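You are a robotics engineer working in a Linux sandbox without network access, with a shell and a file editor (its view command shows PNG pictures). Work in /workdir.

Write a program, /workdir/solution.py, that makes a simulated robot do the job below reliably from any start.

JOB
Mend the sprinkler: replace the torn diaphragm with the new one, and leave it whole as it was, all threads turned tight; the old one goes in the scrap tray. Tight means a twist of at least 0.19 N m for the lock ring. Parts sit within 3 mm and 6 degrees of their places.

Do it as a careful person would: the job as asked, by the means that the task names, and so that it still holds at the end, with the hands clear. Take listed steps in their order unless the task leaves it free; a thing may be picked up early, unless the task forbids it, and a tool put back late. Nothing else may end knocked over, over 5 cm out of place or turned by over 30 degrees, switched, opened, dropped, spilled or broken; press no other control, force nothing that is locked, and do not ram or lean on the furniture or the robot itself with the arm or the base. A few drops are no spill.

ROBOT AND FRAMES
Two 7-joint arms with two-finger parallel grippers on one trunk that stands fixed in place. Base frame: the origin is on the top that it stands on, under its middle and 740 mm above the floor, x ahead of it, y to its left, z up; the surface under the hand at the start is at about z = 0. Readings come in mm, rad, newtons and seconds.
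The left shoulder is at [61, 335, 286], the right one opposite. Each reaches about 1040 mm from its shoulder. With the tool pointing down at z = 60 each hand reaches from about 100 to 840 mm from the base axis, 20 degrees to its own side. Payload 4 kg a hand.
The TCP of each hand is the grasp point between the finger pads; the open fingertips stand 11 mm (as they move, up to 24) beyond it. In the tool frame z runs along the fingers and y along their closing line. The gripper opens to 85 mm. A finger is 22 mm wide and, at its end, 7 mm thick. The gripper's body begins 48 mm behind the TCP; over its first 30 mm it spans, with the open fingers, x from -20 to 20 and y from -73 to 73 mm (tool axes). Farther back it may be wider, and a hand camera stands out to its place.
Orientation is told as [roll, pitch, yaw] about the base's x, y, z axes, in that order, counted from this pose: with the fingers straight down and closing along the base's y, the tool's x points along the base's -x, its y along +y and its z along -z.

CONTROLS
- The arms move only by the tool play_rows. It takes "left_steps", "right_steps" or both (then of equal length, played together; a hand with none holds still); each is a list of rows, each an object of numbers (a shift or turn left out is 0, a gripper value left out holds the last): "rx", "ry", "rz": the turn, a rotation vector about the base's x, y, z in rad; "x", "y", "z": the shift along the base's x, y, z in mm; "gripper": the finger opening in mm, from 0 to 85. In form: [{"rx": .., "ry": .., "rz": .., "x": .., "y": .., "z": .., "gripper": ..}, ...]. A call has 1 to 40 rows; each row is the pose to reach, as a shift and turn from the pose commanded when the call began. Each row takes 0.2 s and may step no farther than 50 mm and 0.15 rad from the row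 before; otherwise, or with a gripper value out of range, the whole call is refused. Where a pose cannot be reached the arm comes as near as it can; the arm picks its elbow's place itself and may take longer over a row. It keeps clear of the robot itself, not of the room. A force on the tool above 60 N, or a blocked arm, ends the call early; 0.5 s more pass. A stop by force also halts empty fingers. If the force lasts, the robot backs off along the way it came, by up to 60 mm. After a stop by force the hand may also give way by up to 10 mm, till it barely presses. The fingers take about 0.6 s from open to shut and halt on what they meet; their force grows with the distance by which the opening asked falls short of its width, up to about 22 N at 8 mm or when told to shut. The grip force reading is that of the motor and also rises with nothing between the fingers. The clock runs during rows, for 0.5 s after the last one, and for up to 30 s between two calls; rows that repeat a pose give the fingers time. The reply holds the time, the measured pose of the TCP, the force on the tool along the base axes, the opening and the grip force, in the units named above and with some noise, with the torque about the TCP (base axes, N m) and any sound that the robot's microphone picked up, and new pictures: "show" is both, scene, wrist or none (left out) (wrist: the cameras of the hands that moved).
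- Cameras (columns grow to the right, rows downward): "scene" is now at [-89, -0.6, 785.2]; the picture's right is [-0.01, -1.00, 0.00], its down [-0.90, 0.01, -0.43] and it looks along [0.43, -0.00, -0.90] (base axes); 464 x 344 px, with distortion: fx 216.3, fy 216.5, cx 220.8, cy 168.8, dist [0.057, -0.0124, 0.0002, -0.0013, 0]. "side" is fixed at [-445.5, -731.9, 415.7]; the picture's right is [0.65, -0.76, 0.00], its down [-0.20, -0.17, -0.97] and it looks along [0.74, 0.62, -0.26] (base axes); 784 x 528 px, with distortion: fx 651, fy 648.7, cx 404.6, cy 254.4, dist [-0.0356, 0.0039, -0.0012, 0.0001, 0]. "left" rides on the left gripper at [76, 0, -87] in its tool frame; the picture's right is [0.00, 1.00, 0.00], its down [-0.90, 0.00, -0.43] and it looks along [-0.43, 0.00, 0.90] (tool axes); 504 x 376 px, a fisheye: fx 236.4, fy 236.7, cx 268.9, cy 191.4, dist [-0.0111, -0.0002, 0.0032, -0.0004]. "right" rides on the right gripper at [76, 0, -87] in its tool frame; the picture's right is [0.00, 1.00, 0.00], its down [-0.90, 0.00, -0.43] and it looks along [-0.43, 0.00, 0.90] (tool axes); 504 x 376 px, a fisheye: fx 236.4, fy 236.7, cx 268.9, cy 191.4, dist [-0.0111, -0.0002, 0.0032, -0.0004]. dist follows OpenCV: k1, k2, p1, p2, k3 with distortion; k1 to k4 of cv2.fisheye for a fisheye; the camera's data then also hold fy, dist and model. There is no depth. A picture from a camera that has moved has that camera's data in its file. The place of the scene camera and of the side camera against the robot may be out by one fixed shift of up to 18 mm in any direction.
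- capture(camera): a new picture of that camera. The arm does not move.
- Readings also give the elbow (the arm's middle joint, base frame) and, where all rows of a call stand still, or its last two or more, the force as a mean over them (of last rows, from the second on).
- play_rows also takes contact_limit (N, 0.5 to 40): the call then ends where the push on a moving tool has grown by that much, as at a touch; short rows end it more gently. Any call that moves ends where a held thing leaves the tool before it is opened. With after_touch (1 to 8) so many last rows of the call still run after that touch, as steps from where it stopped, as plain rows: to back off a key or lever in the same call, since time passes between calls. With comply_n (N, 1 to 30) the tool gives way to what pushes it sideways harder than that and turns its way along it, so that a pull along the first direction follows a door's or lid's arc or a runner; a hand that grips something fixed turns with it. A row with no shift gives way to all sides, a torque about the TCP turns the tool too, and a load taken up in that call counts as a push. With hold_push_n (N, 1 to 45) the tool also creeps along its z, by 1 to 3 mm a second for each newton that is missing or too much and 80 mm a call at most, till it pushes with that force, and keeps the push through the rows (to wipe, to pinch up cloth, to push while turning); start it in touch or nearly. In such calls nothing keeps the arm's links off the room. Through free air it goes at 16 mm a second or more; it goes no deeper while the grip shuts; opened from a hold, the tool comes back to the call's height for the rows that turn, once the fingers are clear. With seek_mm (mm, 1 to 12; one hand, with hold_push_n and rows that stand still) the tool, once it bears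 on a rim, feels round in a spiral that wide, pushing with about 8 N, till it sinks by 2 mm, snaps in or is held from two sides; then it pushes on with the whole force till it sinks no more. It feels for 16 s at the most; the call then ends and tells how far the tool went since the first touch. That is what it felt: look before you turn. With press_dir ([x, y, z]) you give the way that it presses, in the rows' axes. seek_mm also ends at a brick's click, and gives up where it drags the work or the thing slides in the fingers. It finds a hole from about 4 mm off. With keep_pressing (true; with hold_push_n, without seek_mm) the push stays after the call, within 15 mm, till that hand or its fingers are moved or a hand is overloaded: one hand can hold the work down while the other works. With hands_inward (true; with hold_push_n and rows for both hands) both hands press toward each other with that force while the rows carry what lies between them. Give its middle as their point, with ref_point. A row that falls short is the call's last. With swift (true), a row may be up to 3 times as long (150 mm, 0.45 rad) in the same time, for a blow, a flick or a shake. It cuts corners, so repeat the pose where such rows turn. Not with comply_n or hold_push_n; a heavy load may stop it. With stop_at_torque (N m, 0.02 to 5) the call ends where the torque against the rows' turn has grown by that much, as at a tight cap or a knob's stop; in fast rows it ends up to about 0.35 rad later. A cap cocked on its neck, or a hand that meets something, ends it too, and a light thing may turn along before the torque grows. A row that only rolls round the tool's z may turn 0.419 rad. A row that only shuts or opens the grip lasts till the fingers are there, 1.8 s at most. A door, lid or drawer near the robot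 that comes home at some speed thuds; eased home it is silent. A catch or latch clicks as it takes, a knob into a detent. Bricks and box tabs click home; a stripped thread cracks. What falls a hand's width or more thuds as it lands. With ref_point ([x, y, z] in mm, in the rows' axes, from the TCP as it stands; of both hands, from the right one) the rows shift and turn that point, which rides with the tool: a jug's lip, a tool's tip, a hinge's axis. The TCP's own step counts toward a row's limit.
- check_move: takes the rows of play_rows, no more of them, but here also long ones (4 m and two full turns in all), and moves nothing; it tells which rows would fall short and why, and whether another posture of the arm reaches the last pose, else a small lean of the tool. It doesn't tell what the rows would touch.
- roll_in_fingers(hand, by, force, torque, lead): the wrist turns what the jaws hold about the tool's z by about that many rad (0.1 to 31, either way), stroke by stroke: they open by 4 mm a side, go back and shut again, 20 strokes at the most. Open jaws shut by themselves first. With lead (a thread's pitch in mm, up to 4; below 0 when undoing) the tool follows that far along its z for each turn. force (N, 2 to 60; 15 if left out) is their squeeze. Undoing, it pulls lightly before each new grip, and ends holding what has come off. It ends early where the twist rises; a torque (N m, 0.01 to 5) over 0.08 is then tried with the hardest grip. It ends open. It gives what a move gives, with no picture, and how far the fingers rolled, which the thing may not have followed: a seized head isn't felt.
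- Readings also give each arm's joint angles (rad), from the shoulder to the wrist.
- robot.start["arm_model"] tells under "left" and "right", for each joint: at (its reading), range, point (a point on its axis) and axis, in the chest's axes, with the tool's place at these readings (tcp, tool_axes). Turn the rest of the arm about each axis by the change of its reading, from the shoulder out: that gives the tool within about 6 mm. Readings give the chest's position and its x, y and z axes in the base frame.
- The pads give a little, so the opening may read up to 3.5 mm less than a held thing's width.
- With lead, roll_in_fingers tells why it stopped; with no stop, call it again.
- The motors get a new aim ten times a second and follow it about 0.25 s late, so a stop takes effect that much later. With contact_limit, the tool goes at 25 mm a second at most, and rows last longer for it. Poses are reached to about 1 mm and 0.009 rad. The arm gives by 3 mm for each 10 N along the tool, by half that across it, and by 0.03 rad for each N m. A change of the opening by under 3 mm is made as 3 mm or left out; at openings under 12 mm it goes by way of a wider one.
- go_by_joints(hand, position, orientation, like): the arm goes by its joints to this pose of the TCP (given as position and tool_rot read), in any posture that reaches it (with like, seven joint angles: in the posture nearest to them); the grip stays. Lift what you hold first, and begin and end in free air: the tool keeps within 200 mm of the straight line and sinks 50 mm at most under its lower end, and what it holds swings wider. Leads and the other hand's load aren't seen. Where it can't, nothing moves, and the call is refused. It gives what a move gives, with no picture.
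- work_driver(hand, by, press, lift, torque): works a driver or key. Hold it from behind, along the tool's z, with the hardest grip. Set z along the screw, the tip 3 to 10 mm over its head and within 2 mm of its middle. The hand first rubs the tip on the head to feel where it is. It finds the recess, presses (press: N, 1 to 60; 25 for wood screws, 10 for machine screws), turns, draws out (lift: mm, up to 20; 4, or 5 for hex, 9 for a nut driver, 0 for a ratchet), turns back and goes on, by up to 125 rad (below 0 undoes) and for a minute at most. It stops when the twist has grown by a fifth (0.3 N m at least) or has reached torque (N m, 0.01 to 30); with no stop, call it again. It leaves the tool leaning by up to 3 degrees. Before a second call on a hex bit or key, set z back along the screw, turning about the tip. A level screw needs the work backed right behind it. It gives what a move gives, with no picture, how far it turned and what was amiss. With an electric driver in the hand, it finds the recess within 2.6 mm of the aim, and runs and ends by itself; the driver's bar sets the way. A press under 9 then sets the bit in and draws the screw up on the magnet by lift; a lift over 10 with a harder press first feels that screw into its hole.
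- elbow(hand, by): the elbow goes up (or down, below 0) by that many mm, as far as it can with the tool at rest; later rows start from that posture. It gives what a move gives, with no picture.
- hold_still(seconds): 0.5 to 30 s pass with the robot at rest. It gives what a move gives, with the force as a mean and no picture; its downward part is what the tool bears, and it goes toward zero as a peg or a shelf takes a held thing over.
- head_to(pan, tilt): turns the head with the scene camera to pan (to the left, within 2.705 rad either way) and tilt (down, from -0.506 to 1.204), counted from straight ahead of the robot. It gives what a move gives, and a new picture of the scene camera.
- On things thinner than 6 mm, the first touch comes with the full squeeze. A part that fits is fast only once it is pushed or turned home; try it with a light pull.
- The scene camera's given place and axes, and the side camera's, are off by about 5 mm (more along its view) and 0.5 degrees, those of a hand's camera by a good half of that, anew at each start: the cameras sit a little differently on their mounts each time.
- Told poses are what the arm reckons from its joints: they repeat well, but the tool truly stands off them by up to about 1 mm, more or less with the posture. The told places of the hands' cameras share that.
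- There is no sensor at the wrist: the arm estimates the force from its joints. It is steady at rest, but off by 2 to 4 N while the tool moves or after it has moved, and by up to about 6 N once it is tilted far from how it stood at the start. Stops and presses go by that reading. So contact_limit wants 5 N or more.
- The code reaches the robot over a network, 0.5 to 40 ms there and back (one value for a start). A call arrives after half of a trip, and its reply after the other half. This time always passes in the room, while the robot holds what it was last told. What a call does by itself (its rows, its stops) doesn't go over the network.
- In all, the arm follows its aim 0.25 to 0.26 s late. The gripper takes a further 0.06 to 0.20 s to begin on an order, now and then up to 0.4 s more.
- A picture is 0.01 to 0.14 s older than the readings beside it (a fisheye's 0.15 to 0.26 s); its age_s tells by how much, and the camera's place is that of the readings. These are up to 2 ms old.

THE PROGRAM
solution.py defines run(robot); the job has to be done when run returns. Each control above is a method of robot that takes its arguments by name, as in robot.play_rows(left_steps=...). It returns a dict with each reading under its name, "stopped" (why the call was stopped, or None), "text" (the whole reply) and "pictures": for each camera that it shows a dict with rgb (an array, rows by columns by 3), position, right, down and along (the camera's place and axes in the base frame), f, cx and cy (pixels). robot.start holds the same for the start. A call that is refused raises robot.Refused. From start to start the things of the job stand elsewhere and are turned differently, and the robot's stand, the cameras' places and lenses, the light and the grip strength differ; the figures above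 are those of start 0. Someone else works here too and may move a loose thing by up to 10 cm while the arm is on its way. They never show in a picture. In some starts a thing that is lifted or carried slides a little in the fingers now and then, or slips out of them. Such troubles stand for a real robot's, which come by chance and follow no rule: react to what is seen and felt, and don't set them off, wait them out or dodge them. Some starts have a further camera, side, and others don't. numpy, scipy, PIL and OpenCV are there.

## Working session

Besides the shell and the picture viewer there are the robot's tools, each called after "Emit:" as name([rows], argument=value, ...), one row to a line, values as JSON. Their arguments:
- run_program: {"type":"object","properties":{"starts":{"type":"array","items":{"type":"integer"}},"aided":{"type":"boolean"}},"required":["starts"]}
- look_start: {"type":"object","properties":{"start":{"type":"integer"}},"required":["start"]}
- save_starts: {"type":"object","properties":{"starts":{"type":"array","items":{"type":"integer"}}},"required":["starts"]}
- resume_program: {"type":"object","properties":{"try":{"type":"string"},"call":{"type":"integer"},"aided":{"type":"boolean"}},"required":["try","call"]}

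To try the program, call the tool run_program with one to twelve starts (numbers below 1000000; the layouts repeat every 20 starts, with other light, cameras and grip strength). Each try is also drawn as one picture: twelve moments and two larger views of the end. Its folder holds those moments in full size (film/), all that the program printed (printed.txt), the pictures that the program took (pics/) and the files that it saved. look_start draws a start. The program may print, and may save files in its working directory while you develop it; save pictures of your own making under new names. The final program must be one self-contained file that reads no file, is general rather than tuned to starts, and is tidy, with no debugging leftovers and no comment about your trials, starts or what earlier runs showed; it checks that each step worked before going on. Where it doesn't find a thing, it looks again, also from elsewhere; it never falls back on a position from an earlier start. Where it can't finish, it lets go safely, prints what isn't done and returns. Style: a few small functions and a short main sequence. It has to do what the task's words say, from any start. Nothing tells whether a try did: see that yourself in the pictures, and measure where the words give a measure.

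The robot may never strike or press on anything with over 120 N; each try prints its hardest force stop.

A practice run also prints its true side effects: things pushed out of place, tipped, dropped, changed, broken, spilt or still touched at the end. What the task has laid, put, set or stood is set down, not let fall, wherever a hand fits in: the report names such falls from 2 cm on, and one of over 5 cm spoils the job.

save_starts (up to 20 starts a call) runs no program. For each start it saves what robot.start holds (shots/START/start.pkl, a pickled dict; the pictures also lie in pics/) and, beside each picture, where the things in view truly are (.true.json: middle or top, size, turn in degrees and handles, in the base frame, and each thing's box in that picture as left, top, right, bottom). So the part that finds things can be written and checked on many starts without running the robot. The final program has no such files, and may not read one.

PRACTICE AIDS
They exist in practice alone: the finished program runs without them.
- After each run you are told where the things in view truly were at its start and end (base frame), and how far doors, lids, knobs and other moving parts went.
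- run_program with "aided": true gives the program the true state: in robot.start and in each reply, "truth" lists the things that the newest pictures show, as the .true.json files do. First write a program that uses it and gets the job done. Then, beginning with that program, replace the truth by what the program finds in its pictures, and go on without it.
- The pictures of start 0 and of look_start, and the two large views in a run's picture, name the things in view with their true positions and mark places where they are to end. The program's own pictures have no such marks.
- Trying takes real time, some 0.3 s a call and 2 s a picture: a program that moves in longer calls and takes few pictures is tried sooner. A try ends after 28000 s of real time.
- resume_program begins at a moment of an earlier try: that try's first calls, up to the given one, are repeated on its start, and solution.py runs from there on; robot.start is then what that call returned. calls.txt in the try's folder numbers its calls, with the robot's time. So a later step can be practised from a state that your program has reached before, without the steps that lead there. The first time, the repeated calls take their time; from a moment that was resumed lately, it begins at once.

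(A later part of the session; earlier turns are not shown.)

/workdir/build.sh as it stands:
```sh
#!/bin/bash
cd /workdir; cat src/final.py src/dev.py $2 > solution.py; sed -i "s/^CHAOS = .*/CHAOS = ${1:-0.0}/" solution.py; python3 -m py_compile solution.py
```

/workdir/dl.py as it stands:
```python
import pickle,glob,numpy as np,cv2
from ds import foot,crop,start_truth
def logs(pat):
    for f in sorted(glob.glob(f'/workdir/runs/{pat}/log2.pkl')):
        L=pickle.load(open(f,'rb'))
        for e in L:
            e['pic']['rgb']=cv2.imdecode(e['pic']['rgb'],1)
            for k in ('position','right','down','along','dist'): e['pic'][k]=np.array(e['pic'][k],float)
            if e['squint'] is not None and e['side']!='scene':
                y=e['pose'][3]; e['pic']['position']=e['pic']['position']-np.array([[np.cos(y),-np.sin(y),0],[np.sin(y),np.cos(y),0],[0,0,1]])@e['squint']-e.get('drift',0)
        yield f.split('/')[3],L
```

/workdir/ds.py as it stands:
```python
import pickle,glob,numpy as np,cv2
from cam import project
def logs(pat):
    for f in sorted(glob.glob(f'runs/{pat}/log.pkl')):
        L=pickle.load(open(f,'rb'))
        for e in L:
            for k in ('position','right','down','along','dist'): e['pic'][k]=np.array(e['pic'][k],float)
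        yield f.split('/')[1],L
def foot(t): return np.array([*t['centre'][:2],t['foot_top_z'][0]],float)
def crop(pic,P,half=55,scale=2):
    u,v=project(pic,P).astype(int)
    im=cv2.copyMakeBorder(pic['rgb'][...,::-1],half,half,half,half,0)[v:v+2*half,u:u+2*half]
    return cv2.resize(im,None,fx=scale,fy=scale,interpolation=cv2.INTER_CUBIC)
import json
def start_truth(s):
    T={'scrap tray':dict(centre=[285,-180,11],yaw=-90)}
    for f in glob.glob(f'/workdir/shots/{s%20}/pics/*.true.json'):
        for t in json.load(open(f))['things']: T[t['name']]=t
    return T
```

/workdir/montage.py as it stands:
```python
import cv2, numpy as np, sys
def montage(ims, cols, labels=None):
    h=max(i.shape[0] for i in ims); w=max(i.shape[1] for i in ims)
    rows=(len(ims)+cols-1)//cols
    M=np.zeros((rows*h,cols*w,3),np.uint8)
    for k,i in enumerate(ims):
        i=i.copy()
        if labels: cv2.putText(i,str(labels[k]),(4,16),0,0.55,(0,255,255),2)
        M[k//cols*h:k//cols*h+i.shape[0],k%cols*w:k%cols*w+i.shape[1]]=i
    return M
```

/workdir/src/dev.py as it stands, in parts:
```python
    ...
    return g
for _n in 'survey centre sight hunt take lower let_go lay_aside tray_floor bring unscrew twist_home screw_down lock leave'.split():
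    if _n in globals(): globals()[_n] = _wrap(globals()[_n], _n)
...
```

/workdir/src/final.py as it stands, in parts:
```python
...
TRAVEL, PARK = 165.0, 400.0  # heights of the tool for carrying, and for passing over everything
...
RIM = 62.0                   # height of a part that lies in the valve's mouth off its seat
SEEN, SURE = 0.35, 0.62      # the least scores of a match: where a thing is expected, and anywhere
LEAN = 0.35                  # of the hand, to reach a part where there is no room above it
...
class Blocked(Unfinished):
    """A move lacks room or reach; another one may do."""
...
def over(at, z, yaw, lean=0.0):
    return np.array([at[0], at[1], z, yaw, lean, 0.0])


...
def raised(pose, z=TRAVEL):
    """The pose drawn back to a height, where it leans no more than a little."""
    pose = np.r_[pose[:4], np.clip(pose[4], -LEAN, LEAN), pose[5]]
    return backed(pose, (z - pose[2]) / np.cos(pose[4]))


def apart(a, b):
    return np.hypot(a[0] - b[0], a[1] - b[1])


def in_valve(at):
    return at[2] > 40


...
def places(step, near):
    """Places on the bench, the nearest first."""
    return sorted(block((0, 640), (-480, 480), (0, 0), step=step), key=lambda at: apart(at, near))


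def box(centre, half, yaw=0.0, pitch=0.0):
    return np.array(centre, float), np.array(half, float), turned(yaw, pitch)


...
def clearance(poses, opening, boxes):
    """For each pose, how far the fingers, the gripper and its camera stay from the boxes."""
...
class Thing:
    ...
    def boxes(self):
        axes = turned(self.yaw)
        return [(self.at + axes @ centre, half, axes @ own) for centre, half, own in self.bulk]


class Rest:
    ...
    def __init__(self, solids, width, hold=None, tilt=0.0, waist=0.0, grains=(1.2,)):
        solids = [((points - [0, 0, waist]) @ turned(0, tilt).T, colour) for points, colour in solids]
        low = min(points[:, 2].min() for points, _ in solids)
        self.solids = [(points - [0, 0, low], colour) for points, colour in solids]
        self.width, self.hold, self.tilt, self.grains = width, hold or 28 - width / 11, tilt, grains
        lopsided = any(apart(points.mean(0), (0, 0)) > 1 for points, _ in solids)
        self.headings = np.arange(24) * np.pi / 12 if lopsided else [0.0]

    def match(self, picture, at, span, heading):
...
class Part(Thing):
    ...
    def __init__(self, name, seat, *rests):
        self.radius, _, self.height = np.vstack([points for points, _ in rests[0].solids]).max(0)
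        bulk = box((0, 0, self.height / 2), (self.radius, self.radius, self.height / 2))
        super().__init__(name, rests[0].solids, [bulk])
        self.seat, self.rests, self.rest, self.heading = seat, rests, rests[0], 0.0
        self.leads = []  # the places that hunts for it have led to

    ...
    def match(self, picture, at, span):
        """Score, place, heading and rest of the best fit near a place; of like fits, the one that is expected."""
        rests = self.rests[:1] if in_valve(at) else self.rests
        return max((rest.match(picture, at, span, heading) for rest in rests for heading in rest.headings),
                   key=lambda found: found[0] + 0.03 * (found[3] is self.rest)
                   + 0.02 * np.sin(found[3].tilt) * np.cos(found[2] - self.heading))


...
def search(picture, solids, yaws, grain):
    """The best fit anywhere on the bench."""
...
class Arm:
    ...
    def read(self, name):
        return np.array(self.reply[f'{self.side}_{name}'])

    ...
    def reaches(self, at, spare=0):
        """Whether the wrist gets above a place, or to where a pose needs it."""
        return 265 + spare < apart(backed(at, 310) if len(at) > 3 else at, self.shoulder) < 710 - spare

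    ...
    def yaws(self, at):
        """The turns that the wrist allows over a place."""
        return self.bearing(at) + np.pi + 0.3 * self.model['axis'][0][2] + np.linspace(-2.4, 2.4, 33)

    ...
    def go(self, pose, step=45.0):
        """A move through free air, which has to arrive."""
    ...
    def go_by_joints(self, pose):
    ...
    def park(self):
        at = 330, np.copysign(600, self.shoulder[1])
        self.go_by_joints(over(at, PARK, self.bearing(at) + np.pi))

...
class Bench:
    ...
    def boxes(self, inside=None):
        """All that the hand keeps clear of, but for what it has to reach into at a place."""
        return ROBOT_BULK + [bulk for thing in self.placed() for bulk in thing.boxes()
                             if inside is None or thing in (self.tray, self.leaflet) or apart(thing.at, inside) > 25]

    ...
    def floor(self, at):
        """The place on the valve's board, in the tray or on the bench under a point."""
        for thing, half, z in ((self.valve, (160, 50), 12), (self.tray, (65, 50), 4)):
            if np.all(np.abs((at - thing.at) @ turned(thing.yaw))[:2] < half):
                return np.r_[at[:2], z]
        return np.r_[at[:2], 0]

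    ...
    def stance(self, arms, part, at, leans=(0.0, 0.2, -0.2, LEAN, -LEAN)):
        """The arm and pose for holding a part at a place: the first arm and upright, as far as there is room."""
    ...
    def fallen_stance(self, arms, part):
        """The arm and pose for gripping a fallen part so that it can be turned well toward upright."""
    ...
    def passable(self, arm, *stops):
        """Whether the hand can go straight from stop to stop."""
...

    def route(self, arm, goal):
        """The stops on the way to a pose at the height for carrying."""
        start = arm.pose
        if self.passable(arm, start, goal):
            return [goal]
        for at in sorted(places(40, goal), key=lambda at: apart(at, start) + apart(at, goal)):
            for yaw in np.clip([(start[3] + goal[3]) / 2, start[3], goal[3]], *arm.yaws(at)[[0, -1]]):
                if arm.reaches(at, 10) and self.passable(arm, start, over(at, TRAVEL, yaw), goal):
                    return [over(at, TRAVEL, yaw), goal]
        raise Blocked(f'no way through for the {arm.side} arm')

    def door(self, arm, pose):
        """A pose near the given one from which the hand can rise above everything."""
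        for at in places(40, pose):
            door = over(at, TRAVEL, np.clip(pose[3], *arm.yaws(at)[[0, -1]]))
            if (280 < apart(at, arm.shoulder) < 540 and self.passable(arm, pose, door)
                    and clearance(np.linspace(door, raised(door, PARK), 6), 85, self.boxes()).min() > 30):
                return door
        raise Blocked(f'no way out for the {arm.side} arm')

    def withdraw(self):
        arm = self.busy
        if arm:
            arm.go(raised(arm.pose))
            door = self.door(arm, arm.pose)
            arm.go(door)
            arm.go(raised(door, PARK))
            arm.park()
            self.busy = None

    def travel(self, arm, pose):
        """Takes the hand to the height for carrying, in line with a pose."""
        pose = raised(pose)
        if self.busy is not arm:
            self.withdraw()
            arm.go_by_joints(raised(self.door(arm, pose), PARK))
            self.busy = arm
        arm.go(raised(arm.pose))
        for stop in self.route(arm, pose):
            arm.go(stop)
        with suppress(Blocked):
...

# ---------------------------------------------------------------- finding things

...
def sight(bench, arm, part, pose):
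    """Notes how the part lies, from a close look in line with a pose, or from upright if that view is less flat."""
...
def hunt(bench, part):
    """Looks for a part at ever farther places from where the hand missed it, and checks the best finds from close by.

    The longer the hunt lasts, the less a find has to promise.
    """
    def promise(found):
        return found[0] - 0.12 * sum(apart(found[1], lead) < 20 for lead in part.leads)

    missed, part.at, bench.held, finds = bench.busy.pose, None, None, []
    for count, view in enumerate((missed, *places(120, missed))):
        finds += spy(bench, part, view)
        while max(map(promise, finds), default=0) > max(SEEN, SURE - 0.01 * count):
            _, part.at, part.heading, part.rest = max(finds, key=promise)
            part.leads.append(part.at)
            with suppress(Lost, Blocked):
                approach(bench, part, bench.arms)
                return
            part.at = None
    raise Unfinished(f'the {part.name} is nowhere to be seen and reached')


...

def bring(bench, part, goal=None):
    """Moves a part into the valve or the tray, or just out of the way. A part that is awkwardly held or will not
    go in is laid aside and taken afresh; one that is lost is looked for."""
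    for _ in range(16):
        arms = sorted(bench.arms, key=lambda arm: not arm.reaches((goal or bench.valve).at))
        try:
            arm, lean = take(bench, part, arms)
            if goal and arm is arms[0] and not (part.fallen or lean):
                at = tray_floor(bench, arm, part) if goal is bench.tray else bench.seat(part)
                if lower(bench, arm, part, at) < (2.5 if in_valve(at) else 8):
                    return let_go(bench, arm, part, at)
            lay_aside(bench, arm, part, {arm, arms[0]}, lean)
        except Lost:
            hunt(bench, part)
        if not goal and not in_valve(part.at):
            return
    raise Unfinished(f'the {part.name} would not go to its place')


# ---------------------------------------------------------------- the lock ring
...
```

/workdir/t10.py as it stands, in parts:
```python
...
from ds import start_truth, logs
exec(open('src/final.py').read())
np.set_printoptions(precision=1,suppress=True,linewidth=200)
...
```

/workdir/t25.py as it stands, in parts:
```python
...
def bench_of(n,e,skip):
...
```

```bash
cd /workdir; python3 - <<'E'
s=open('src/final.py').read()
s=s.replace('''def bring(bench, part, goal=None):''','''def check_below(bench, part):
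    """After a mishap with a part, sees that the one that belongs under it is still in the valve, or fits it anew."""
    below = {bench.spring: bench.new, bench.bonnet: bench.spring, bench.ring: bench.bonnet}.get(part)
    if below and not in_valve(part.at):
        arm, pose = bench.stance(bench.arms[:1], below, below.at)
        bench.travel(arm, pose)
        try:
            sight(bench, arm, below, pose)
        except Lost:
            bring(bench, part)  # it may cover the other one
            hunt(bench, below)
            check_below(bench, below)
            bring(bench, below, bench.valve)


def bring(bench, part, goal=None):''',1)
s=s.replace('''        if not goal and not in_valve(part.at):
            return
''','''        if not goal and not in_valve(part.at):
            return
        if goal is bench.valve:
            check_below(bench, part)
''',1)
open('src/final.py','w').write(s)
d=open('src/dev.py').read().replace("lay_aside tray_floor bring","lay_aside tray_floor check_below bring"); open('src/dev.py','w').write(d)
E
./build.sh 0.06; timeout 200 python3 t10.py 3 12 16 | cut -c1-200
```

```text
3 right [-1.5  1.5] r:loc[420, 180] r:bon[460, -60] r:spr[320, 160] 2s
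12 left [-1.5  1.5] l:loc[200, -240] l:bon[100, -120] l:spr[300, 80] r:new[460, -180] lean0.35 via[ 280.  -120.     4.6] via[ 360. -160.    2.] 3s
16 left [-0.3  0.4] l:loc[240, 20] l:bon[220, -60] l:spr[240, 100] 2s
```

Emit:
run_program(starts=[81,84,85,87,88,89,91,94,95,98], aided=true)

```text
start 81: the program ran to its end; ended at 3520 s after 1931 calls; force stops 0; side effects: valve scrap was pushed out of place; valve torn was dropped, not set down; picture: runs/032_start81/film.png
truly, at the start (base frame, mm): diaphragm middle [171.0, -133.0, 11.0], turned -86.0 degrees; valve bonnet middle [260.0, 120.0, 80.0], turned -90.0 degrees; lock ring middle [260.0, 120.0, 60.0], turned -90.0 degrees; valve scrap top [385.0, -80.0, 4.0], turned -90.0 degrees; leaflet middle [604.0, 216.0, 133.0], turned -87.0 degrees; scrap tray middle [385.0, -80.0, 11.0], turned -90.0 degrees
truly, at the end (base frame, mm): diaphragm middle [260.0, 120.0, 69.0], turned 26.0 degrees; valve bonnet middle [400.0, 240.0, 19.0], turned -93.0 degrees; lock ring middle [401.0, 120.0, 10.0], turned -141.0 degrees; torn diaphragm middle [157.0, 151.0, 10.0], turned 171.0 degrees; valve scrap top [366.0, 13.0, 11.0], turned 171.0 degrees; long divider middle [331.0, -810.0, 24.0], turned -90.0 degrees; long divider middle [298.0, -810.0, 24.0], turned -90.0 degrees; short divider middle [265.0, -810.0, 24.0], turned -90.0 degrees; short divider middle [232.0, -810.0, 24.0], turned -90.0 degrees; slotted block middle [265.0, -810.0, 9.0], turned -90.0 degrees; name plate middle [199.0, -810.0, 25.0], turned -90.0 degrees
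Stopped: the spring is nowhere to be seen and reached. Not done: fit the spring; fit the bonnet; screw the lock ring tight

start 84: the program ran to its end; ended at 1215 s after 618 calls; force stops 0; side effects: none; picture: runs/032_start84/film.png
truly, at the start (base frame, mm): diaphragm middle [110.0, -22.0, 11.0], turned 39.0 degrees; valve bonnet middle [260.0, 120.0, 80.0], turned -90.0 degrees; lock ring middle [260.0, 120.0, 60.0], turned -90.0 degrees; valve scrap top [342.0, -119.0, 4.0], turned -74.0 degrees; leaflet middle [570.0, 41.0, 133.0], turned -84.0 degrees; scrap tray middle [342.0, -119.0, 11.0], turned -74.0 degrees
truly, at the end (base frame, mm): diaphragm middle [109.0, -22.0, 11.0], turned 38.0 degrees; valve bonnet middle [400.0, 20.0, 19.0], turned -96.0 degrees; lock ring middle [380.0, 119.0, 10.0], turned -127.0 degrees; torn diaphragm middle [260.0, 120.0, 69.0], turned -90.0 degrees; valve scrap top [342.0, -119.0, 4.0], turned -74.0 degrees; long divider middle [331.0, -810.0, 24.0], turned -90.0 degrees; long divider middle [298.0, -810.0, 24.0], turned -90.0 degrees; short divider middle [265.0, -810.0, 24.0], turned -90.0 degrees; short divider middle [232.0, -810.0, 24.0], turned -90.0 degrees; slotted block middle [265.0, -810.0, 9.0], turned -90.0 degrees; name plate middle [199.0, -810.0, 25.0], turned -90.0 degrees
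Stopped: the spring is nowhere to be seen and reached. Not done: lay the spring aside; put the torn diaphragm in the tray; fit the new diaphragm; fit the spring; fit the bonnet; screw the lock ring tight

start 85: the program ran to its end; ended at 3117 s after 1542 calls; force stops 0; side effects: valve torn was dropped, not set down; picture: runs/032_start85/film.png
truly, at the start (base frame, mm): diaphragm middle [200.0, -81.0, 11.0], turned -101.0 degrees; valve bonnet middle [310.0, 70.0, 80.0], turned -90.0 degrees; lock ring middle [310.0, 70.0, 60.0], turned -90.0 degrees; valve scrap top [435.0, -130.0, 4.0], turned -90.0 degrees; scrap tray middle [435.0, -130.0, 11.0], turned -90.0 degrees; leaflet middle [628.0, 159.0, 133.0], turned -87.0 degrees
truly, at the end (base frame, mm): diaphragm middle [410.0, 264.0, 11.0], turned 91.0 degrees; valve spring middle [199.0, 0.0, 8.0], turned -85.0 degrees; valve bonnet middle [439.0, 180.0, 19.0], turned -91.0 degrees; lock ring middle [439.0, 60.0, 10.0], turned -138.0 degrees; torn diaphragm middle [392.0, -48.0, 10.0], turned 103.0 degrees; valve scrap top [439.0, -129.0, 4.0], turned -88.0 degrees
Stopped: the torn diaphragm is nowhere to be seen and reached. Not done: put the torn diaphragm in the tray; fit the new diaphragm; fit the spring; fit the bonnet; screw the lock ring tight

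start 87: the program ran to its end; ended at 2900 s after 1658 calls; force stops 0; side effects: none; picture: runs/032_start87/film.png
truly, at the start (base frame, mm): diaphragm middle [108.0, -150.0, 11.0], turned 24.0 degrees; valve bonnet middle [160.0, 70.0, 80.0], turned -90.0 degrees; lock ring middle [160.0, 70.0, 60.0], turned -90.0 degrees; valve scrap top [245.0, -157.0, 4.0], turned 92.0 degrees; leaflet middle [477.0, 46.0, 133.0], turned -101.0 degrees; scrap tray middle [245.0, -157.0, 11.0], turned 92.0 degrees
truly, at the end (base frame, mm): diaphragm middle [129.0, -100.0, 16.0], turned 34.0 degrees; valve bonnet middle [279.0, -21.0, 19.0], turned -88.0 degrees; lock ring middle [299.0, 79.0, 10.0], turned -144.0 degrees; torn diaphragm middle [245.0, -156.0, 15.0], turned -91.0 degrees; valve scrap top [245.0, -157.0, 4.0], turned 92.0 degrees
Stopped: the new diaphragm is nowhere to be seen and reached. Not done: fit the new diaphragm; fit the spring; fit the bonnet; screw the lock ring tight

start 88: the program ran to its end; ended at 502 s after 319 calls; force stops 0; side effects: none; picture: runs/032_start88/film.png
truly, at the start (base frame, mm): diaphragm middle [375.0, -18.0, 11.0], turned 102.0 degrees; valve bonnet middle [260.0, 70.0, 80.0], turned -90.0 degrees; lock ring middle [260.0, 70.0, 60.0], turned -90.0 degrees; valve scrap top [385.0, -130.0, 4.0], turned -90.0 degrees; leaflet middle [594.0, 126.0, 133.0], turned -95.0 degrees; scrap tray middle [385.0, -130.0, 11.0], turned -90.0 degrees
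truly, at the end (base frame, mm): diaphragm middle [259.0, 70.0, 69.0], turned 175.0 degrees; valve bonnet middle [260.0, 70.0, 80.0], turned -90.0 degrees; lock ring middle [260.0, 70.0, 60.0], turned 38.0 degrees; torn diaphragm middle [384.0, -131.0, 15.0], turned -58.0 degrees; valve scrap top [385.0, -130.0, 4.0], turned -90.0 degrees

start 89: the program ran to its end; ended at 2676 s after 1295 calls; force stops 0; side effects: valve scrap was pushed out of place; valve torn was dropped, not set down; picture: runs/032_start89/film.png
truly, at the start (base frame, mm): diaphragm middle [130.0, -79.0, 11.0], turned -21.0 degrees; valve bonnet middle [310.0, 70.0, 80.0], turned -90.0 degrees; lock ring middle [310.0, 70.0, 60.0], turned -90.0 degrees; valve scrap top [435.0, -130.0, 4.0], turned -90.0 degrees; leaflet middle [579.0, 182.0, 133.0], turned -103.0 degrees; scrap tray middle [435.0, -130.0, 11.0], turned -90.0 degrees
truly, at the end (base frame, mm): diaphragm middle [130.0, -79.0, 11.0], turned -21.0 degrees; valve spring middle [220.0, -140.0, 8.0], turned -89.0 degrees; valve bonnet middle [421.0, 200.0, 19.0], turned -90.0 degrees; lock ring middle [200.0, 1.0, 10.0], turned 142.0 degrees; torn diaphragm middle [313.0, 79.0, 68.0], turned 58.0 degrees; valve scrap top [324.0, -149.0, 11.0], turned -96.0 degrees
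Stopped: the torn diaphragm is nowhere to be seen and reached. Not done: put the torn diaphragm in the tray; fit the new diaphragm; fit the spring; fit the bonnet; screw the lock ring tight

start 91: the program ran to its end; ended at 719 s after 448 calls; force stops 0; side effects: none; picture: runs/032_start91/film.png
truly, at the start (base frame, mm): diaphragm middle [94.0, -198.0, 11.0], turned 63.0 degrees; valve bonnet middle [160.0, 120.0, 80.0], turned -90.0 degrees; lock ring middle [160.0, 120.0, 60.0], turned -90.0 degrees; valve scrap top [251.0, -104.0, 4.0], turned 81.0 degrees; leaflet middle [481.0, 172.0, 133.0], turned -81.0 degrees; scrap tray middle [251.0, -104.0, 11.0], turned 81.0 degrees
truly, at the end (base frame, mm): diaphragm middle [160.0, 120.0, 69.0], turned 26.0 degrees; valve bonnet middle [160.0, 121.0, 80.0], turned -94.0 degrees; lock ring middle [160.0, 120.0, 60.0], turned 105.0 degrees; torn diaphragm middle [252.0, -104.0, 15.0], turned -101.0 degrees; valve scrap top [251.0, -104.0, 4.0], turned 81.0 degrees; long divider middle [231.0, -810.0, 24.0], turned -90.0 degrees

start 94: the program ran to its end; ended at 1437 s after 819 calls; force stops 0; side effects: none; picture: runs/032_start94/film.png
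truly, at the start (base frame, mm): diaphragm middle [402.0, 147.0, 11.0], turned 45.0 degrees; valve bonnet middle [260.0, 120.0, 80.0], turned -90.0 degrees; lock ring middle [260.0, 120.0, 60.0], turned -90.0 degrees; valve scrap top [385.0, -80.0, 4.0], turned -90.0 degrees; leaflet middle [597.0, 97.0, 133.0], turned -85.0 degrees; scrap tray middle [385.0, -80.0, 11.0], turned -90.0 degrees
truly, at the end (base frame, mm): diaphragm middle [260.0, 120.0, 69.0], turned 43.0 degrees; valve bonnet middle [260.0, 120.0, 80.0], turned -142.0 degrees; lock ring middle [260.0, 120.0, 60.0], turned 108.0 degrees; torn diaphragm middle [383.0, -80.0, 15.0], turned -61.0 degrees; valve scrap top [385.0, -80.0, 4.0], turned -90.0 degrees; long divider middle [331.0, -810.0, 24.0], turned -90.0 degrees; long divider middle [298.0, -810.0, 24.0], turned -90.0 degrees; short divider middle [265.0, -810.0, 24.0], turned -90.0 degrees; short divider middle [232.0, -810.0, 24.0], turned -90.0 degrees; slotted block middle [265.0, -810.0, 9.0], turned -90.0 degrees; name plate middle [199.0, -810.0, 25.0], turned -90.0 degrees

start 95: the program ran to its end; ended at 1617 s after 889 calls; force stops 0; side effects: none; picture: runs/032_start95/film.png
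truly, at the start (base frame, mm): diaphragm middle [158.0, -123.0, 11.0], turned 76.0 degrees; valve bonnet middle [260.0, 120.0, 80.0], turned -90.0 degrees; lock ring middle [260.0, 120.0, 60.0], turned -90.0 degrees; valve scrap top [385.0, -80.0, 4.0], turned -90.0 degrees; leaflet middle [538.0, 216.0, 133.0], turned -87.0 degrees; scrap tray middle [385.0, -80.0, 11.0], turned -90.0 degrees
truly, at the end (base frame, mm): diaphragm middle [261.0, 120.0, 69.0], turned -154.0 degrees; valve bonnet middle [380.0, 199.0, 19.0], turned -83.0 degrees; lock ring middle [379.0, 100.0, 10.0], turned -113.0 degrees; torn diaphragm middle [384.0, -80.0, 15.0], turned -71.0 degrees; valve scrap top [385.0, -80.0, 4.0], turned -90.0 degrees; long divider middle [331.0, -810.0, 24.0], turned -90.0 degrees; long divider middle [298.0, -810.0, 24.0], turned -90.0 degrees; short divider middle [265.0, -810.0, 24.0], turned -90.0 degrees; short divider middle [232.0, -810.0, 24.0], turned -90.0 degrees; slotted block middle [265.0, -810.0, 9.0], turned -90.0 degrees; name plate middle [199.0, -810.0, 25.0], turned -90.0 degrees
Stopped: the spring is nowhere to be seen and reached. Not done: fit the spring; fit the bonnet; screw the lock ring tight

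start 98: the program ran to its end; ended at 360 s after 196 calls; force stops 0; side effects: none; picture: runs/032_start98/film.png
truly, at the start (base frame, mm): diaphragm middle [-5.0, -208.0, 11.0], turned -109.0 degrees; valve bonnet middle [110.0, -30.0, 80.0], turned -90.0 degrees; lock ring middle [110.0, -30.0, 60.0], turned -90.0 degrees; valve scrap top [235.0, -230.0, 4.0], turned -90.0 degrees; leaflet middle [320.0, 86.0, 133.0], turned -94.0 degrees
truly, at the end (base frame, mm): diaphragm middle [-5.0, -208.0, 11.0], turned -109.0 degrees; valve bonnet middle [358.0, 403.0, 19.0], turned -66.0 degrees; lock ring middle [380.0, -221.0, 10.0], turned 91.0 degrees; torn diaphragm middle [110.0, -30.0, 69.0], turned -90.0 degrees; valve scrap top [235.0, -230.0, 4.0], turned -90.0 degrees
Stopped: no way through for the left arm. Not done: lay the spring aside; put the torn diaphragm in the tray; fit the new diaphragm; fit the spring; fit the bonnet; screw the lock ring tight
```

```bash
cd /workdir; for s in 81 84 85 87 89 91 94 95 98; do echo "== $s"; grep -E "DROP|STOP the held" runs/032_start$s/trace.txt | awk '{printf "%s %s %s; ", $1,$2,$3} END{print ""}' | cut -c1-250; done; for s in 84 98 95; do echo == $s; python3 tr.py 032_start$s | awk '/DROP|thud/{f=1} f' | cut -c1-150 | head -24; done
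```

```text
== 81
218.9 DROP spring; 220.4 . #120; 431.6 DROP spring; 432.7 . #265; 1920.4 DROP spring; 1921.5 . #1087; 2512.5 DROP spring; 2513.8 . #1415; 
== 84
216.6 DROP spring; 217.9 . #120; 
== 85
236.2 DROP torn; 237.3 . #137; 
== 87
301.9 DROP new; 303.4 . #195; 
== 89
244.6 DROP torn; 245.8 . #138; 
== 91
223.8 DROP spring; 224.9 . #125; 557.2 DROP lock; 559.1 . #361; 
== 94
171.8 DROP lock; 172.9 . #87; 209.4 DROP bonnet; 212.3 . #114; 
== 95
214.6 DROP spring; 215.9 . #120; 
== 98
316.2 DROP bonnet; 317.3 . #176; 
== 84
216.6 DROP spring
217.9 NOTE play_rows ['heard: thud']
219.0 !! lower Lost
  510.7 hunt 18 views 0.53 last ['0.39'] 0.39,[393.05 -92.34 0.],0.00,tilt0)  P26 #254 spr[137, 0, -2]/90
519.4 !! take Lost
  769.7 = fit 0.27 [307.84 35.3 12.] rest 1 heading 90 P44 #401 spr[137, 0, -2]/90
  769.7 hunt 17 views 0.59 last ['0.28'] 0.28,[9.35 -140.08 0.],1.57,tilt90)  P44 #401 spr[137, 0, -2]/90
  811.2 = fit 0.30 [398.58 -113.57 0.] rest 1 heading 285 P47 #420 spr[137, 0, -2]/90
  836.5 = fit 0.33 [383.92 -85.38 0.] P48 #432 spr[137, 0, -2]/90
  901.9 = fit 0.28 [232.36 281.66 12.] P51 #462 spr[137, 0, -2]/90
1201.5 !! bring Unfinished the spring is nowhere to be seen and reached
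== 98
316.2 DROP bonnet
318.5 !! lower Lost
  337.1 = fit 0.87 [357.07 402.75 0.] P9 #190 bon[358, 403, 0]
  337.1 hunt 1 views 0.82 last ['0.82'] 0.82,[357.04 402.99 0.],0.00,tilt0)  P9 #190 bon[358, 403, 0]
337.1 bring spring
338.4 !! take Blocked no way through for the left arm
338.4 !! bring Blocked no way through for the left arm
== 95
214.6 DROP spring
217.1 !! lower Lost
  401.6 hunt 14 views 0.46 last ['0.39'] 0.39,[435.95 285.43 0.],0.00,tilt0)  P22 #216 spr[24, -47, -2]/90
410.1 !! take Lost
  663.4 = fit 0.37 [318.91 -31.67 12.] rest 1 heading 0 P40 #359 spr[24, -47, -2]/90
  672.7 = fit 0.42 [320.41 -31.35 12.] rest 1 heading 0 P41 #368 spr[24, -47, -2]/90
  674.1 hunt 17 views 0.48 last ['0.25'] 0.25,[11.12 -111.13 0.],1.57,tilt90)  P41 #368 spr[24, -47, -2]/90
674.1 bring torn diaphragm scrap tray
686.4 = take (left,0.00)
  701.1 lower left diaphragm [383.41 -79.79 4. ] -> -0.40
  704.8 = fit 0.80 [383.26 -78.73 4.] P43 #394 torn[384, -80, 4]
704.8 bring new diaphragm valve
  713.0 = fit 0.18 [172.16 -105.54 0.] rest 1 heading 315 P44 #401 dia[93, -62, 0]
713.0 !! take Lost
  745.6 = fit 0.83 [94.5 -62.18 0.] P48 #426 dia[93, -62, 0]
  745.6 hunt 3 views 0.84 last ['0.84'] 0.84,[92.43 -61.5 0.],0.00,tilt0)  P48 #426 dia[93, -62, 0]
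  751.9 = fit 0.84 [94.49 -62.1 0.] P49 #433 dia[93, -62, 0]
759.2 = take (left,0.20)
  768.9 lower left diaphragm [140. -60. 0.] 0.20 -> 0.06
  772.8 = fit 0.86 [139.62 -59.74 0.] P50 #448 dia[138, -61, 0]
  779.2 = fit 0.84 [139.49 -60.65 0.] P51 #455 dia[138, -61, 0]
789.8 = take (left,0.00)
  800.6 lower left diaphragm [260.2 119.93 58. ] -> 4.00
  810.3 lower left diaphragm [140. -60. 0.] 0.00 -> -0.50
```

```bash
cd /workdir; show(){ grep -v '^ *[0-9.]* *\. #' runs/032_start$1/trace.txt | awk -v a=$2 -v b=$3 '$1>=a && $1<=b' | sed -E 's/(rin|bon|dia|torn|tra)\[[^]]*\](\/[0-9]+)?//g; s/ +/ /g' | grep -E "best|fit|!!|hunt|sight" | cut -c1-130; }; echo 84; show 84 216 330 | head -14; echo 95; show 95 214 300 | head -10; echo 98; grep -v '^ *[0-9.]* *\. #' runs/032_start98/trace.txt | tail -14 | sed -E 's/ +/ /g' | cut -c1-170
```

```text
84
 219.0 !! lower Lost 
 219.0 !! lay_aside Lost 
 219.0 hunt spring
 223.5 = best (0.40,[261.87 101.61 62. ],0.00,tilt0) (0.39,[312.35 157.66 0. ],0.00,tilt0)
 248.4 = best (0.51,[145.52 9.94 0. ],0.00,tilt0) (0.44,[229.01 201.06 12. ],0.00,tilt0)
 258.3 = best (0.43,[317.58 127.65 0. ],0.00,tilt0) (0.42,[317.78 181.51 0. ],0.00,tilt0)
 267.8 = best (0.52,[144.13 -1.31 0. ],0.00,tilt0) (0.47,[144.14 -1.35 0. ],0.00,tilt0)
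 277.1 = best (0.43,[317.14 84.2 0. ],0.00,tilt0) (0.42,[319.92 76.6 0. ],0.00,tilt0)
 287.8 = best (0.51,[140.4 4.91 0. ],0.00,tilt0) (0.43,[208.38 92.78 0. ],0.00,tilt0)
 298.1 = best (0.42,[228.82 210.31 12. ],0.00,tilt0) (0.36,[313.16 178.17 0. ],0.00,tilt0)
 308.7 = best (0.53,[139.31 1.13 0. ],0.00,tilt0) (0.52,[139.55 1.2 0. ],0.00,tilt0)
 319.5 = best (0.44,[318.56 210.9 0. ],0.00,tilt0) (0.42,[318.43 161.45 0. ],0.00,tilt0)
95
 217.1 !! lower Lost 
 217.1 !! lay_aside Lost 
 217.1 hunt spring
 221.4 = best (0.40,[263.26 109.03 62. ],0.00,tilt0) (0.38,[311.83 195.83 0. ],0.00,tilt0)
 230.6 = best (0.44,[312.9 150.54 0. ],0.00,tilt0) (0.44,[315.6 145.79 0. ],0.00,tilt0)
 254.9 = best (0.46,[225.97 199.23 12. ],0.00,tilt0) (0.44,[259.96 103.02 62. ],0.00,tilt0)
 265.2 = best (0.45,[431.25 285.48 0. ],0.00,tilt0) (0.42,[431.44 281.26 0. ],0.00,tilt0)
 274.3 = best (0.44,[225.96 198.29 12. ],0.00,tilt0) (0.42,[222.63 145.9 12. ],0.00,tilt0)
 285.1 = best (0.37,[449.54 11.93 0. ],0.00,tilt0) (0.37,[444.91 103.94 0. ],0.00,tilt0)
 296.1 = best (0.46,[443.6 4.59 0. ],0.00,tilt0) (0.43,[429.71 -22.82 4. ],0.00,tilt0)
98
 318.5 hunt bonnet
 323.1 PIC 8 #183 left dia[-5, -208, 0] bon[358, 403, 0] rin[380, -221, 0]
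 323.1 = best (0.82,[357.04 402.99 0. ],0.00,tilt0) (0.71,[358.7 403.18 0. ],0.00,tilt0)
 323.1 = swing (1.43,4.43)
 335.2 sight left bonnet [357.04 402.99 35. 1.43 0. 0. ]
 337.1 PIC 9 #190 left dia[-5, -208, 0] bon[358, 403, 0] rin[380, -221, 0]
 337.1 = fit 0.87 [357.07 402.75 0. ] 
 337.1 bring spring
 337.1 take spring (left,right)
 338.4 !! take Blocked no way through for the left arm
 338.4 !! bring Blocked no way through for the left arm
 338.4 leave 
 350.3 = door [360. 440. 165. 1.43 0. 0. ]
 359.8 END cpu 69 valve [110.29 -29.63 0. ] squint [array([ 0.58, -1.76, 0. ]), array([0., 0., 0.])] left
```

```bash
cd /workdir; for s in 81 89; do echo == $s; python3 - $s <<'E'
import sys,re
T=open(f'/workdir/runs/032_start{sys.argv[1]}/trace.txt').read().split('\n')
last=None
for i,l in enumerate(T):
    m=re.search(r'tra\[([^]]*)\](/\d+)?',l)
    if m:
        v=[int(x) for x in m.group(1).split(',')]
        if last and max(abs(a-b) for a,b in zip(v,last))>4:
            print('tray',last,'->',v)
            for x in [y for y in T[max(0,i-40):i] if re.search('= take|= fit| lower |Lost',y)][-5:]: print('   ',re.sub(' +',' ',x)[:120])
        last=v
E
done 2>&1 | head -50; for s in 85 87 89; do echo == $s; python3 tr.py 032_start$s | awk '/DROP|thud/{f=1} f' | cut -c1-150 | head -12; done
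```

```text
== 81
tray [388, -80, 0] -> [490, 93, 0]
    1721.3 = fit 0.52 [259.06 120.63 58. ] 
    1740.6 = fit 0.46 [ 343.01 -133.4 0. ] 
    1751.0 = take (right,0.00)
    1751.0 lower right spring [440. 40. 0.] 0.00
    1760.1 = lower 1.60
tray [490, 93, 0] -> [495, 83, 0]
    1868.6 = lower 4.80
    1868.6 lower left spring [440. 40. 0.] 0.00
    1876.5 = lower 21.60
    1876.5 lower left spring [160. -20. 0.] 0.00
    1887.5 = lower -0.10
tray [495, 83, 0] -> [366, 13, 0]
    2500.8 lower left spring [259.73 119.91 73. ]
    2511.2 = lower 6.00
    2511.2 lower left spring [440. 40. 0.] 0.00
    2515.0 !! lower Lost 
    2515.0 !! lay_aside Lost 
== 89
tray [435, -130, 0] -> [326, -150, 0]
     904.8 = fit 0.35 [ 373.16 -180.22 0. ] rest 2 heading 0
     911.9 = take (left,0.54)
     911.9 lower left torn diaphragm [ 300. -180. 0.] 0.54
     917.6 !! lower Lost 
     917.6 !! lay_aside Lost 
== 85
236.2 DROP torn diaphragm
238.4 !! take Lost
  455.7 = fit 0.29 [386.2 -47.96 0.] rest 2 heading 315 P24 #240 torn[392, -48, -20]/136
  457.1 hunt 14 views 0.50 last ['0.37'] 0.37,[244.06 -74.99 0.],0.26,tilt135)  P24 #240 torn[392, -48, -20]/136
  522.8 = fit 0.31 [189.3 9.38 0.] rest 2 heading 330 P27 #271 torn[392, -48, -20]/136
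  613.5 = fit 0.29 [196.38 -12.5 0.] P32 #313 torn[392, -48, -20]/136
  651.7 = fit 0.42 [202.73 14.03 0.] rest 2 heading 270 P35 #333 torn[392, -48, -20]/136
  662.9 = fit 0.38 [193.18 11.78 0.] rest 2 heading 315 P36 #342 torn[392, -48, -20]/136
  673.7 = fit 0.35 [199.68 13.92 0.] rest 2 heading 255 P37 #351 torn[392, -48, -20]/136
  684.6 = fit 0.16 [457.09 -172.56 4.] rest 1 heading 75 P38 #359 torn[392, -48, -20]/136
  709.0 = fit 0.37 [489.12 -56.46 0.] rest 2 heading 224 P40 #373 torn[392, -48, -20]/136
  720.0 = fit 0.36 [496.06 -68.7 0.] rest 2 heading 180 P41 #381 torn[392, -48, -20]/136
== 87
301.9 DROP new diaphragm
303.4 NOTE play_rows ['heard: thud']
304.5 !! lower Lost
  592.2 = fit 0.44 [222.31 206.91 0.] rest 1 heading 0 P37 #356 dia[129, -100, -10]/116
  593.1 hunt 21 views 0.59 last ['0.39'] 0.39,[221.61 204.08 0.],0.00,tilt135)  P37 #356 dia[129, -100, -10]/116
  600.2 = fit 0.45 [222.31 205.67 0.] rest 1 heading 0 P38 #364 dia[129, -100, -10]/116
607.1 !! take Lost
  820.0 = fit 0.39 [219.82 -51.12 0.] rest 1 heading 0 P55 #496 dia[129, -100, -10]/116
  987.3 = fit 0.46 [425.41 -181.13 0.] rest 1 heading 255 P66 #575 dia[129, -100, -10]/116
  995.3 = fit 0.47 [408.61 -176.71 0.] rest 1 heading 255 P67 #583 dia[129, -100, -10]/116
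  1021.4 = fit 0.50 [394.57 -169.49 0.] rest 1 heading 255 P68 #596 dia[129, -100, -10]/116
  1029.3 = fit 0.48 [406.47 -172.88 0.] rest 1 heading 255 P69 #604 dia[129, -100, -10]/116
== 89
244.6 DROP torn diaphragm
  413.2 = fit 0.46 [205.89 -138.06 0.] rest 2 heading 0 P20 #217 torn[313, 79, 42]/135
  424.5 = fit 0.44 [210.8 -129.33 0.] rest 2 heading 300 P21 #226 torn[313, 79, 42]/135
  436.3 = fit 0.50 [225. -126.31 0.] rest 2 heading 239 P22 #235 torn[313, 79, 42]/135
  448.7 = fit 0.48 [212.35 -129.83 0.] rest 2 heading 315 P23 #244 torn[313, 79, 42]/135
  460.4 = fit 0.49 [206.47 -138.08 0.] rest 2 heading 0 P24 #253 torn[313, 79, 42]/135
  552.0 = fit 0.32 [208.97 -145.14 0.] P29 #295 torn[313, 79, 42]/135
  552.0 hunt 14 views 0.53 last ['0.35'] 0.35,[307.19 308.62 0.],2.62,tilt135)  P29 #295 torn[313, 79, 42]/135
  592.9 = fit 0.41 [232.68 -134.75 0.] rest 2 heading 210 P32 #315 torn[313, 79, 42]/135
  603.7 = fit 0.40 [230.46 -147.89 0.] rest 2 heading 135 P33 #324 torn[313, 79, 42]/135
  615.3 = fit 0.46 [234.41 -138.96 0.] rest 2 heading 195 P34 #333 torn[313, 79, 42]/135
  627.2 = fit 0.43 [231.25 -147.68 0.] rest 2 heading 135 P35 #342 torn[313, 79, 42]/135
```

```bash
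cd /workdir; grep -v '^ *[0-9.]* *\. #' runs/032_start84/trace.txt | awk '$1>=320 && $1<=520' | sed -E 's/(rin|bon|dia|torn|tra)\[[^]]*\](\/[0-9]+)?//g; s/ +/ /g' | grep -vE "PIC|POSTURE|door|VIA" | cut -c1-110 | head -16; cat > t38.py <<'E'
import t25
from t25 import *
from montage import montage
P=[]
for run,name,idx in (('032_start84','valve spring',(10,12,15)),('032_start87','diaphragm',(13,14,15)),('032_start95','valve spring',(18,20,22)),('032_start89','torn diaphragm',(9,10,11))):
    for n,L in logs(run):
        E=[e for e in L if 'spy' in e['tag'] and name in e['truth']]
        E.sort(key=lambda e:apart(e['truth'][name]['centre'],(e['pose'][:3]+e['pic']['position'])/2))
        for e in E[:2]: P.append(cv2.resize(crop(e['pic'],np.array(e['truth'][name]['centre'],float),70,2),(300,300)))
        e=E[0]; b=bench_of(n,e,name); t=e['truth'][name]; part={'valve spring':b.spring,'diaphragm':b.new,'torn diaphragm':b.torn}[name]
        for a in b.arms: a.pose=e['pose']
        at=b.floor(np.r_[t['centre'][:2],0.]); s,p,h,rest=part.match(e['pic'],at,25); print(run,t['centre'],t['tilt'],'%.2f'%s,p,np.degrees(h),rest.tilt)
        for rest in part.rests:
            part.at,part.heading,part.rest=p,h,rest
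            try: arm,pose=b.fallen_stance(b.arms,part) if part.fallen else b.stance(b.arms,part,p); print('   ',rest.tilt,arm.side,pose)
            except Blocked as x: print('   ',rest.tilt,x)
cv2.imwrite('v/a.png',montage(P,4))
E
timeout 300 python3 t38.py
```

```text
 330.9 = best (0.40,[466.64 99.95 0. ],0.00,tilt0) (0.39,[466.71 99.18 0. ],0.00,tilt0)
 341.4 = best (0.39,[468.66 65.72 0. ],0.00,tilt0) (0.38,[468.51 68.4 0. ],0.00,tilt0)
 366.7 = best (0.40,[207.96 -33.44 0. ],0.00,tilt0) (0.38,[ 309.97 -153.38 4. ],4.97,tilt90)
 376.4 = best (0.38,[272.94 -84.7 0. ],5.76,tilt90) (0.35,[391.34 -80.43 0. ],0.00,tilt0)
 388.6 = best (0.42,[462.43 105.63 0. ],0.00,tilt0) (0.38,[449.72 228.45 0. ],0.00,tilt0)
 412.5 = best (0.31,[110.4 6. 0. ],0.00,tilt0) (0.20,[-68.68 146.89 0. ],1.05,tilt90)
 439.9 = best (0.41,[117.16 -46.83 0. ],0.00,tilt0) (0.26,[ 7.49 -105.32 0. ],4.97,tilt90)
 468.0 = best (0.41,[303.79 285.7 0. ],0.00,tilt0) (0.35,[226.04 285.36 0. ],0.00,tilt0)
 484.9 = best (0.39,[393.05 -92.34 0. ],0.00,tilt0) (0.34,[ 405.47 -118.75 0. ],0.00,tilt0)
 510.7 take spring (left,right)
 519.4 !! take Lost 
 519.4 hunt spring
032_start84 [137.0, 0.0, 7.0] 90 0.59 [141.38   2.94   0.  ] 0.0 0.0
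    0.0 left [141.38   2.94  27.     3.61   0.     0.  ]
    1.5707963267948966 left [146.9    5.7   29.49   0.46   0.35   0.  ]
032_start87 [154.0, -195.0, 11.0] 0 0.87 [ 154.16 -192.93    0.  ] 0.0 0.0
    0.0 left [ 154.16 -192.93   29.5     3.25    0.      0.  ]
    2.37 left [ 164.27 -191.84   27.46    3.25   -0.6     0.  ]
032_start95 [24.0, -47.0, 7.0] 90 0.53 [ 19.27 -50.35   0.  ] 29.999999999999996 1.5707963267948966
    0.0 no room for a hand at the spring
    1.5707963267948966 no room for a hand at the spring
032_start89 [313.0, 79.0, 68.0] 135 0.35 [288.03  63.99  12.  ] 45.0 2.37
    0.0 left [288.03  63.99  41.5    3.18   0.     0.  ]
    2.37 left [295.2   71.2   39.46   3.93  -0.6    0.  ]
    2.37 left [295.2   71.2   39.46   3.93  -0.6    0.  ]
```

View /workdir/v/a.png

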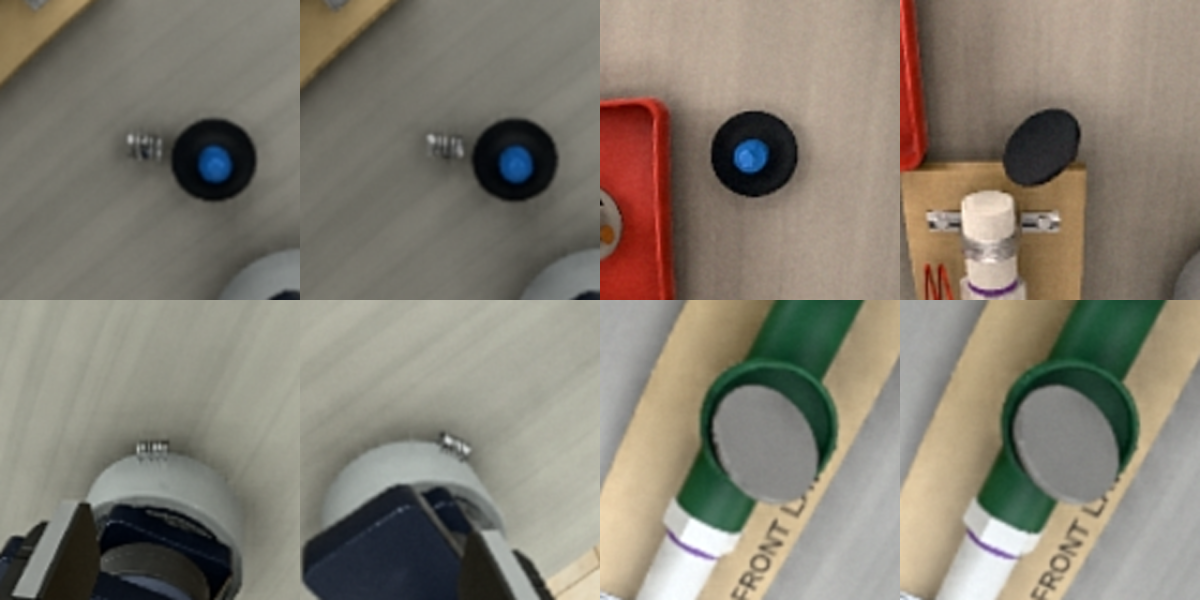

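```bash
cd /workdir; python3 - <<'E'
s=open('src/final.py').read()
def rep(a,b):
    global s
    assert s.count(a)==1,(s.count(a),a); s=s.replace(a,b)
rep("""        bulk = box((0, 0, self.height / 2), (self.radius, self.radius, self.height / 2))
        super().__init__(name, rests[0].solids, [bulk])
""","""        hexagon = [box((0, 0, self.height / 2), (self.radius, 0.58 * self.radius, self.height / 2), yaw)
                   for yaw in np.radians([0, 60, 120])]
        super().__init__(name, rests[0].solids, hexagon)
""")
rep("SEEN, SURE = 0.35, 0.62      # the least scores of a match: where a thing is expected, and anywhere",
    "SEEN, LIKELY = 0.35, 0.48    # the least scores of a match: where a thing is expected, and anywhere else")
rep("max(SEEN, SURE - 0.01 * count)","LIKELY + 0.01 * max(0, 14 - count)")
old=s[s.index("    def route(self, arm, goal):"):s.index("# ---------------------------------------------------------------- finding things")]
new='''    def route(self, arm, goal):
        """The stops on the way to a pose at the height for carrying; none if there is no such way."""
        start = arm.pose
        if self.passable(arm, start, goal):
            return [goal]
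        for at in sorted(places(40, goal), key=lambda at: apart(at, start) + apart(at, goal)):
            for yaw in np.clip([(start[3] + goal[3]) / 2, start[3], goal[3]], *arm.yaws(at)[[0, -1]]):
                if arm.reaches(at, 10) and self.passable(arm, start, over(at, TRAVEL, yaw), goal):
                    return [over(at, TRAVEL, yaw), goal]
        return []

    def door(self, arm, pose):
        """A pose near the given one from which the hand can rise above everything."""
        for at in places(40, pose):
            door = over(at, TRAVEL, np.clip(pose[3], *arm.yaws(at)[[0, -1]]))
            if (280 < apart(at, arm.shoulder) < 540 and self.passable(arm, pose, door)
                    and clearance(np.linspace(door, raised(door, PARK), 6), 85, self.boxes()).min() > 30):
                return door
        raise Blocked(f'no way out for the {arm.side} arm')

    def withdraw(self, park=True):
        """Takes the busy hand up above everything, and out of the way."""
        arm = self.busy
        if arm:
            arm.go(raised(arm.pose))
            door = self.door(arm, arm.pose)
            arm.go(door)
            arm.go(raised(door, PARK))
            if park:
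                arm.park()
                self.busy = None

    def travel(self, arm, pose):
        """Takes the hand to the height for carrying, in line with a pose: round what stands in the way, or over it."""
        pose, stops = raised(pose), []
        if self.busy is arm:
            arm.go(raised(arm.pose))
            stops = self.route(arm, pose)
        if not stops:
            stops = [self.door(arm, pose), pose]
            self.withdraw(park=self.busy is not arm)
            arm.go_by_joints(raised(stops[0], PARK))
            self.busy = arm
        for stop in stops:
            arm.go(stop)
        with suppress(Blocked):
            arm.go_by_joints(pose)  # the same posture each time makes poses repeat


'''
s=s.replace(old,new)
open('src/final.py','w').write(s)
E
export OMP_NUM_THREADS=1; (python3 t10.py 0 1 2 3 4 5 6 7 8 9 > o10a.txt 2>&1 &); python3 t10.py 10 11 12 13 14 15 16 17 18 19 > o10b.txt 2>&1; sleep 5; cat o10a.txt o10b.txt | sed -E 's/via\[[^]]*\]/v/g' | cut -c1-150; awk 'length>120{print NR": "length}' src/final.py
```

```text
0 left [-1.5  1.5] l:loc[420, -160] v v l:bon[40, -120] l:spr[200, -220] v v 5s
1 left [-1.5  1.5] l:loc[400, 120] l:bon[400, 240] l:spr[380, 40] 3s
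2 left [-1.5  1.5] l:loc[280, 20] l:bon[280, -60] l:spr[180, -220] v 3s
3 right [-1.5  1.5] r:loc[420, 180] r:bon[320, 160] r:spr[460, -60] 3s
4 left [-1.5  1.5] l:loc[380, 120] l:bon[400, 20] l:spr[400, 200] l:new[140, -60] lean0.35 4s
5 left [-1.5  1.5] l:loc[440, 60] l:bon[440, 180] l:spr[200, 0] 2s
6 right [-1.5  1.5] r:loc[280, 160] r:bon[260, 60] r:spr[280, 260] l:new[420, -40] v 3s
7 left [-1.5  1.5] l:loc[300, 80] l:bon[280, -20] l:spr[320, 180] 2s
8 left [-1.5  1.5] l:loc[400, 100] l:bon[380, 200] l:spr[160, -20] 2s
9 left [-1.5  1.5] l:loc[180, 0] l:bon[420, 200] l:spr[220, -140] 3s
10 left [-1.5  1.5] l:loc[400, 60] l:bon[380, 160] l:spr[160, -20] 3s
11 right [-1.5  1.5] r:loc[300, 120] r:bon[280, 220] r:spr[280, 20] l:new[340, 40] 3s
12 left [-1.5  1.5] l:loc[200, -240] l:bon[100, -120] l:spr[300, 80] r:new[460, -180] lean0.35 v v 4s
13 left [-1.5  1.5] l:loc[360, 120] l:bon[340, -60] l:spr[380, 40] 2s
14 left [-1.5  1.5] l:loc[380, 60] l:bon[400, 260] l:spr[160, -20] 3s
15 left [-1.5  1.5] l:loc[380, 100] l:bon[380, 200] l:spr[160, -20] 3s
16 left [-0.3  0.4] l:loc[240, 20] l:bon[220, -60] l:spr[260, 100] 3s
17 right [-1.5  1.5] r:loc[340, 120] r:bon[100, 160] v v r:spr[380, 200] v v 3s
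18 left [-0.6  0.3] l:loc[360, -220] v v l:bon[460, -180] v v l:spr[0, -140] v v v v v v 22s
19 left [-1.5  1.5] l:loc[200, -240] l:bon[320, 20] l:spr[220, -160] 4s
132: 121
188: 121
251: 121
464: 121
642: 126
```

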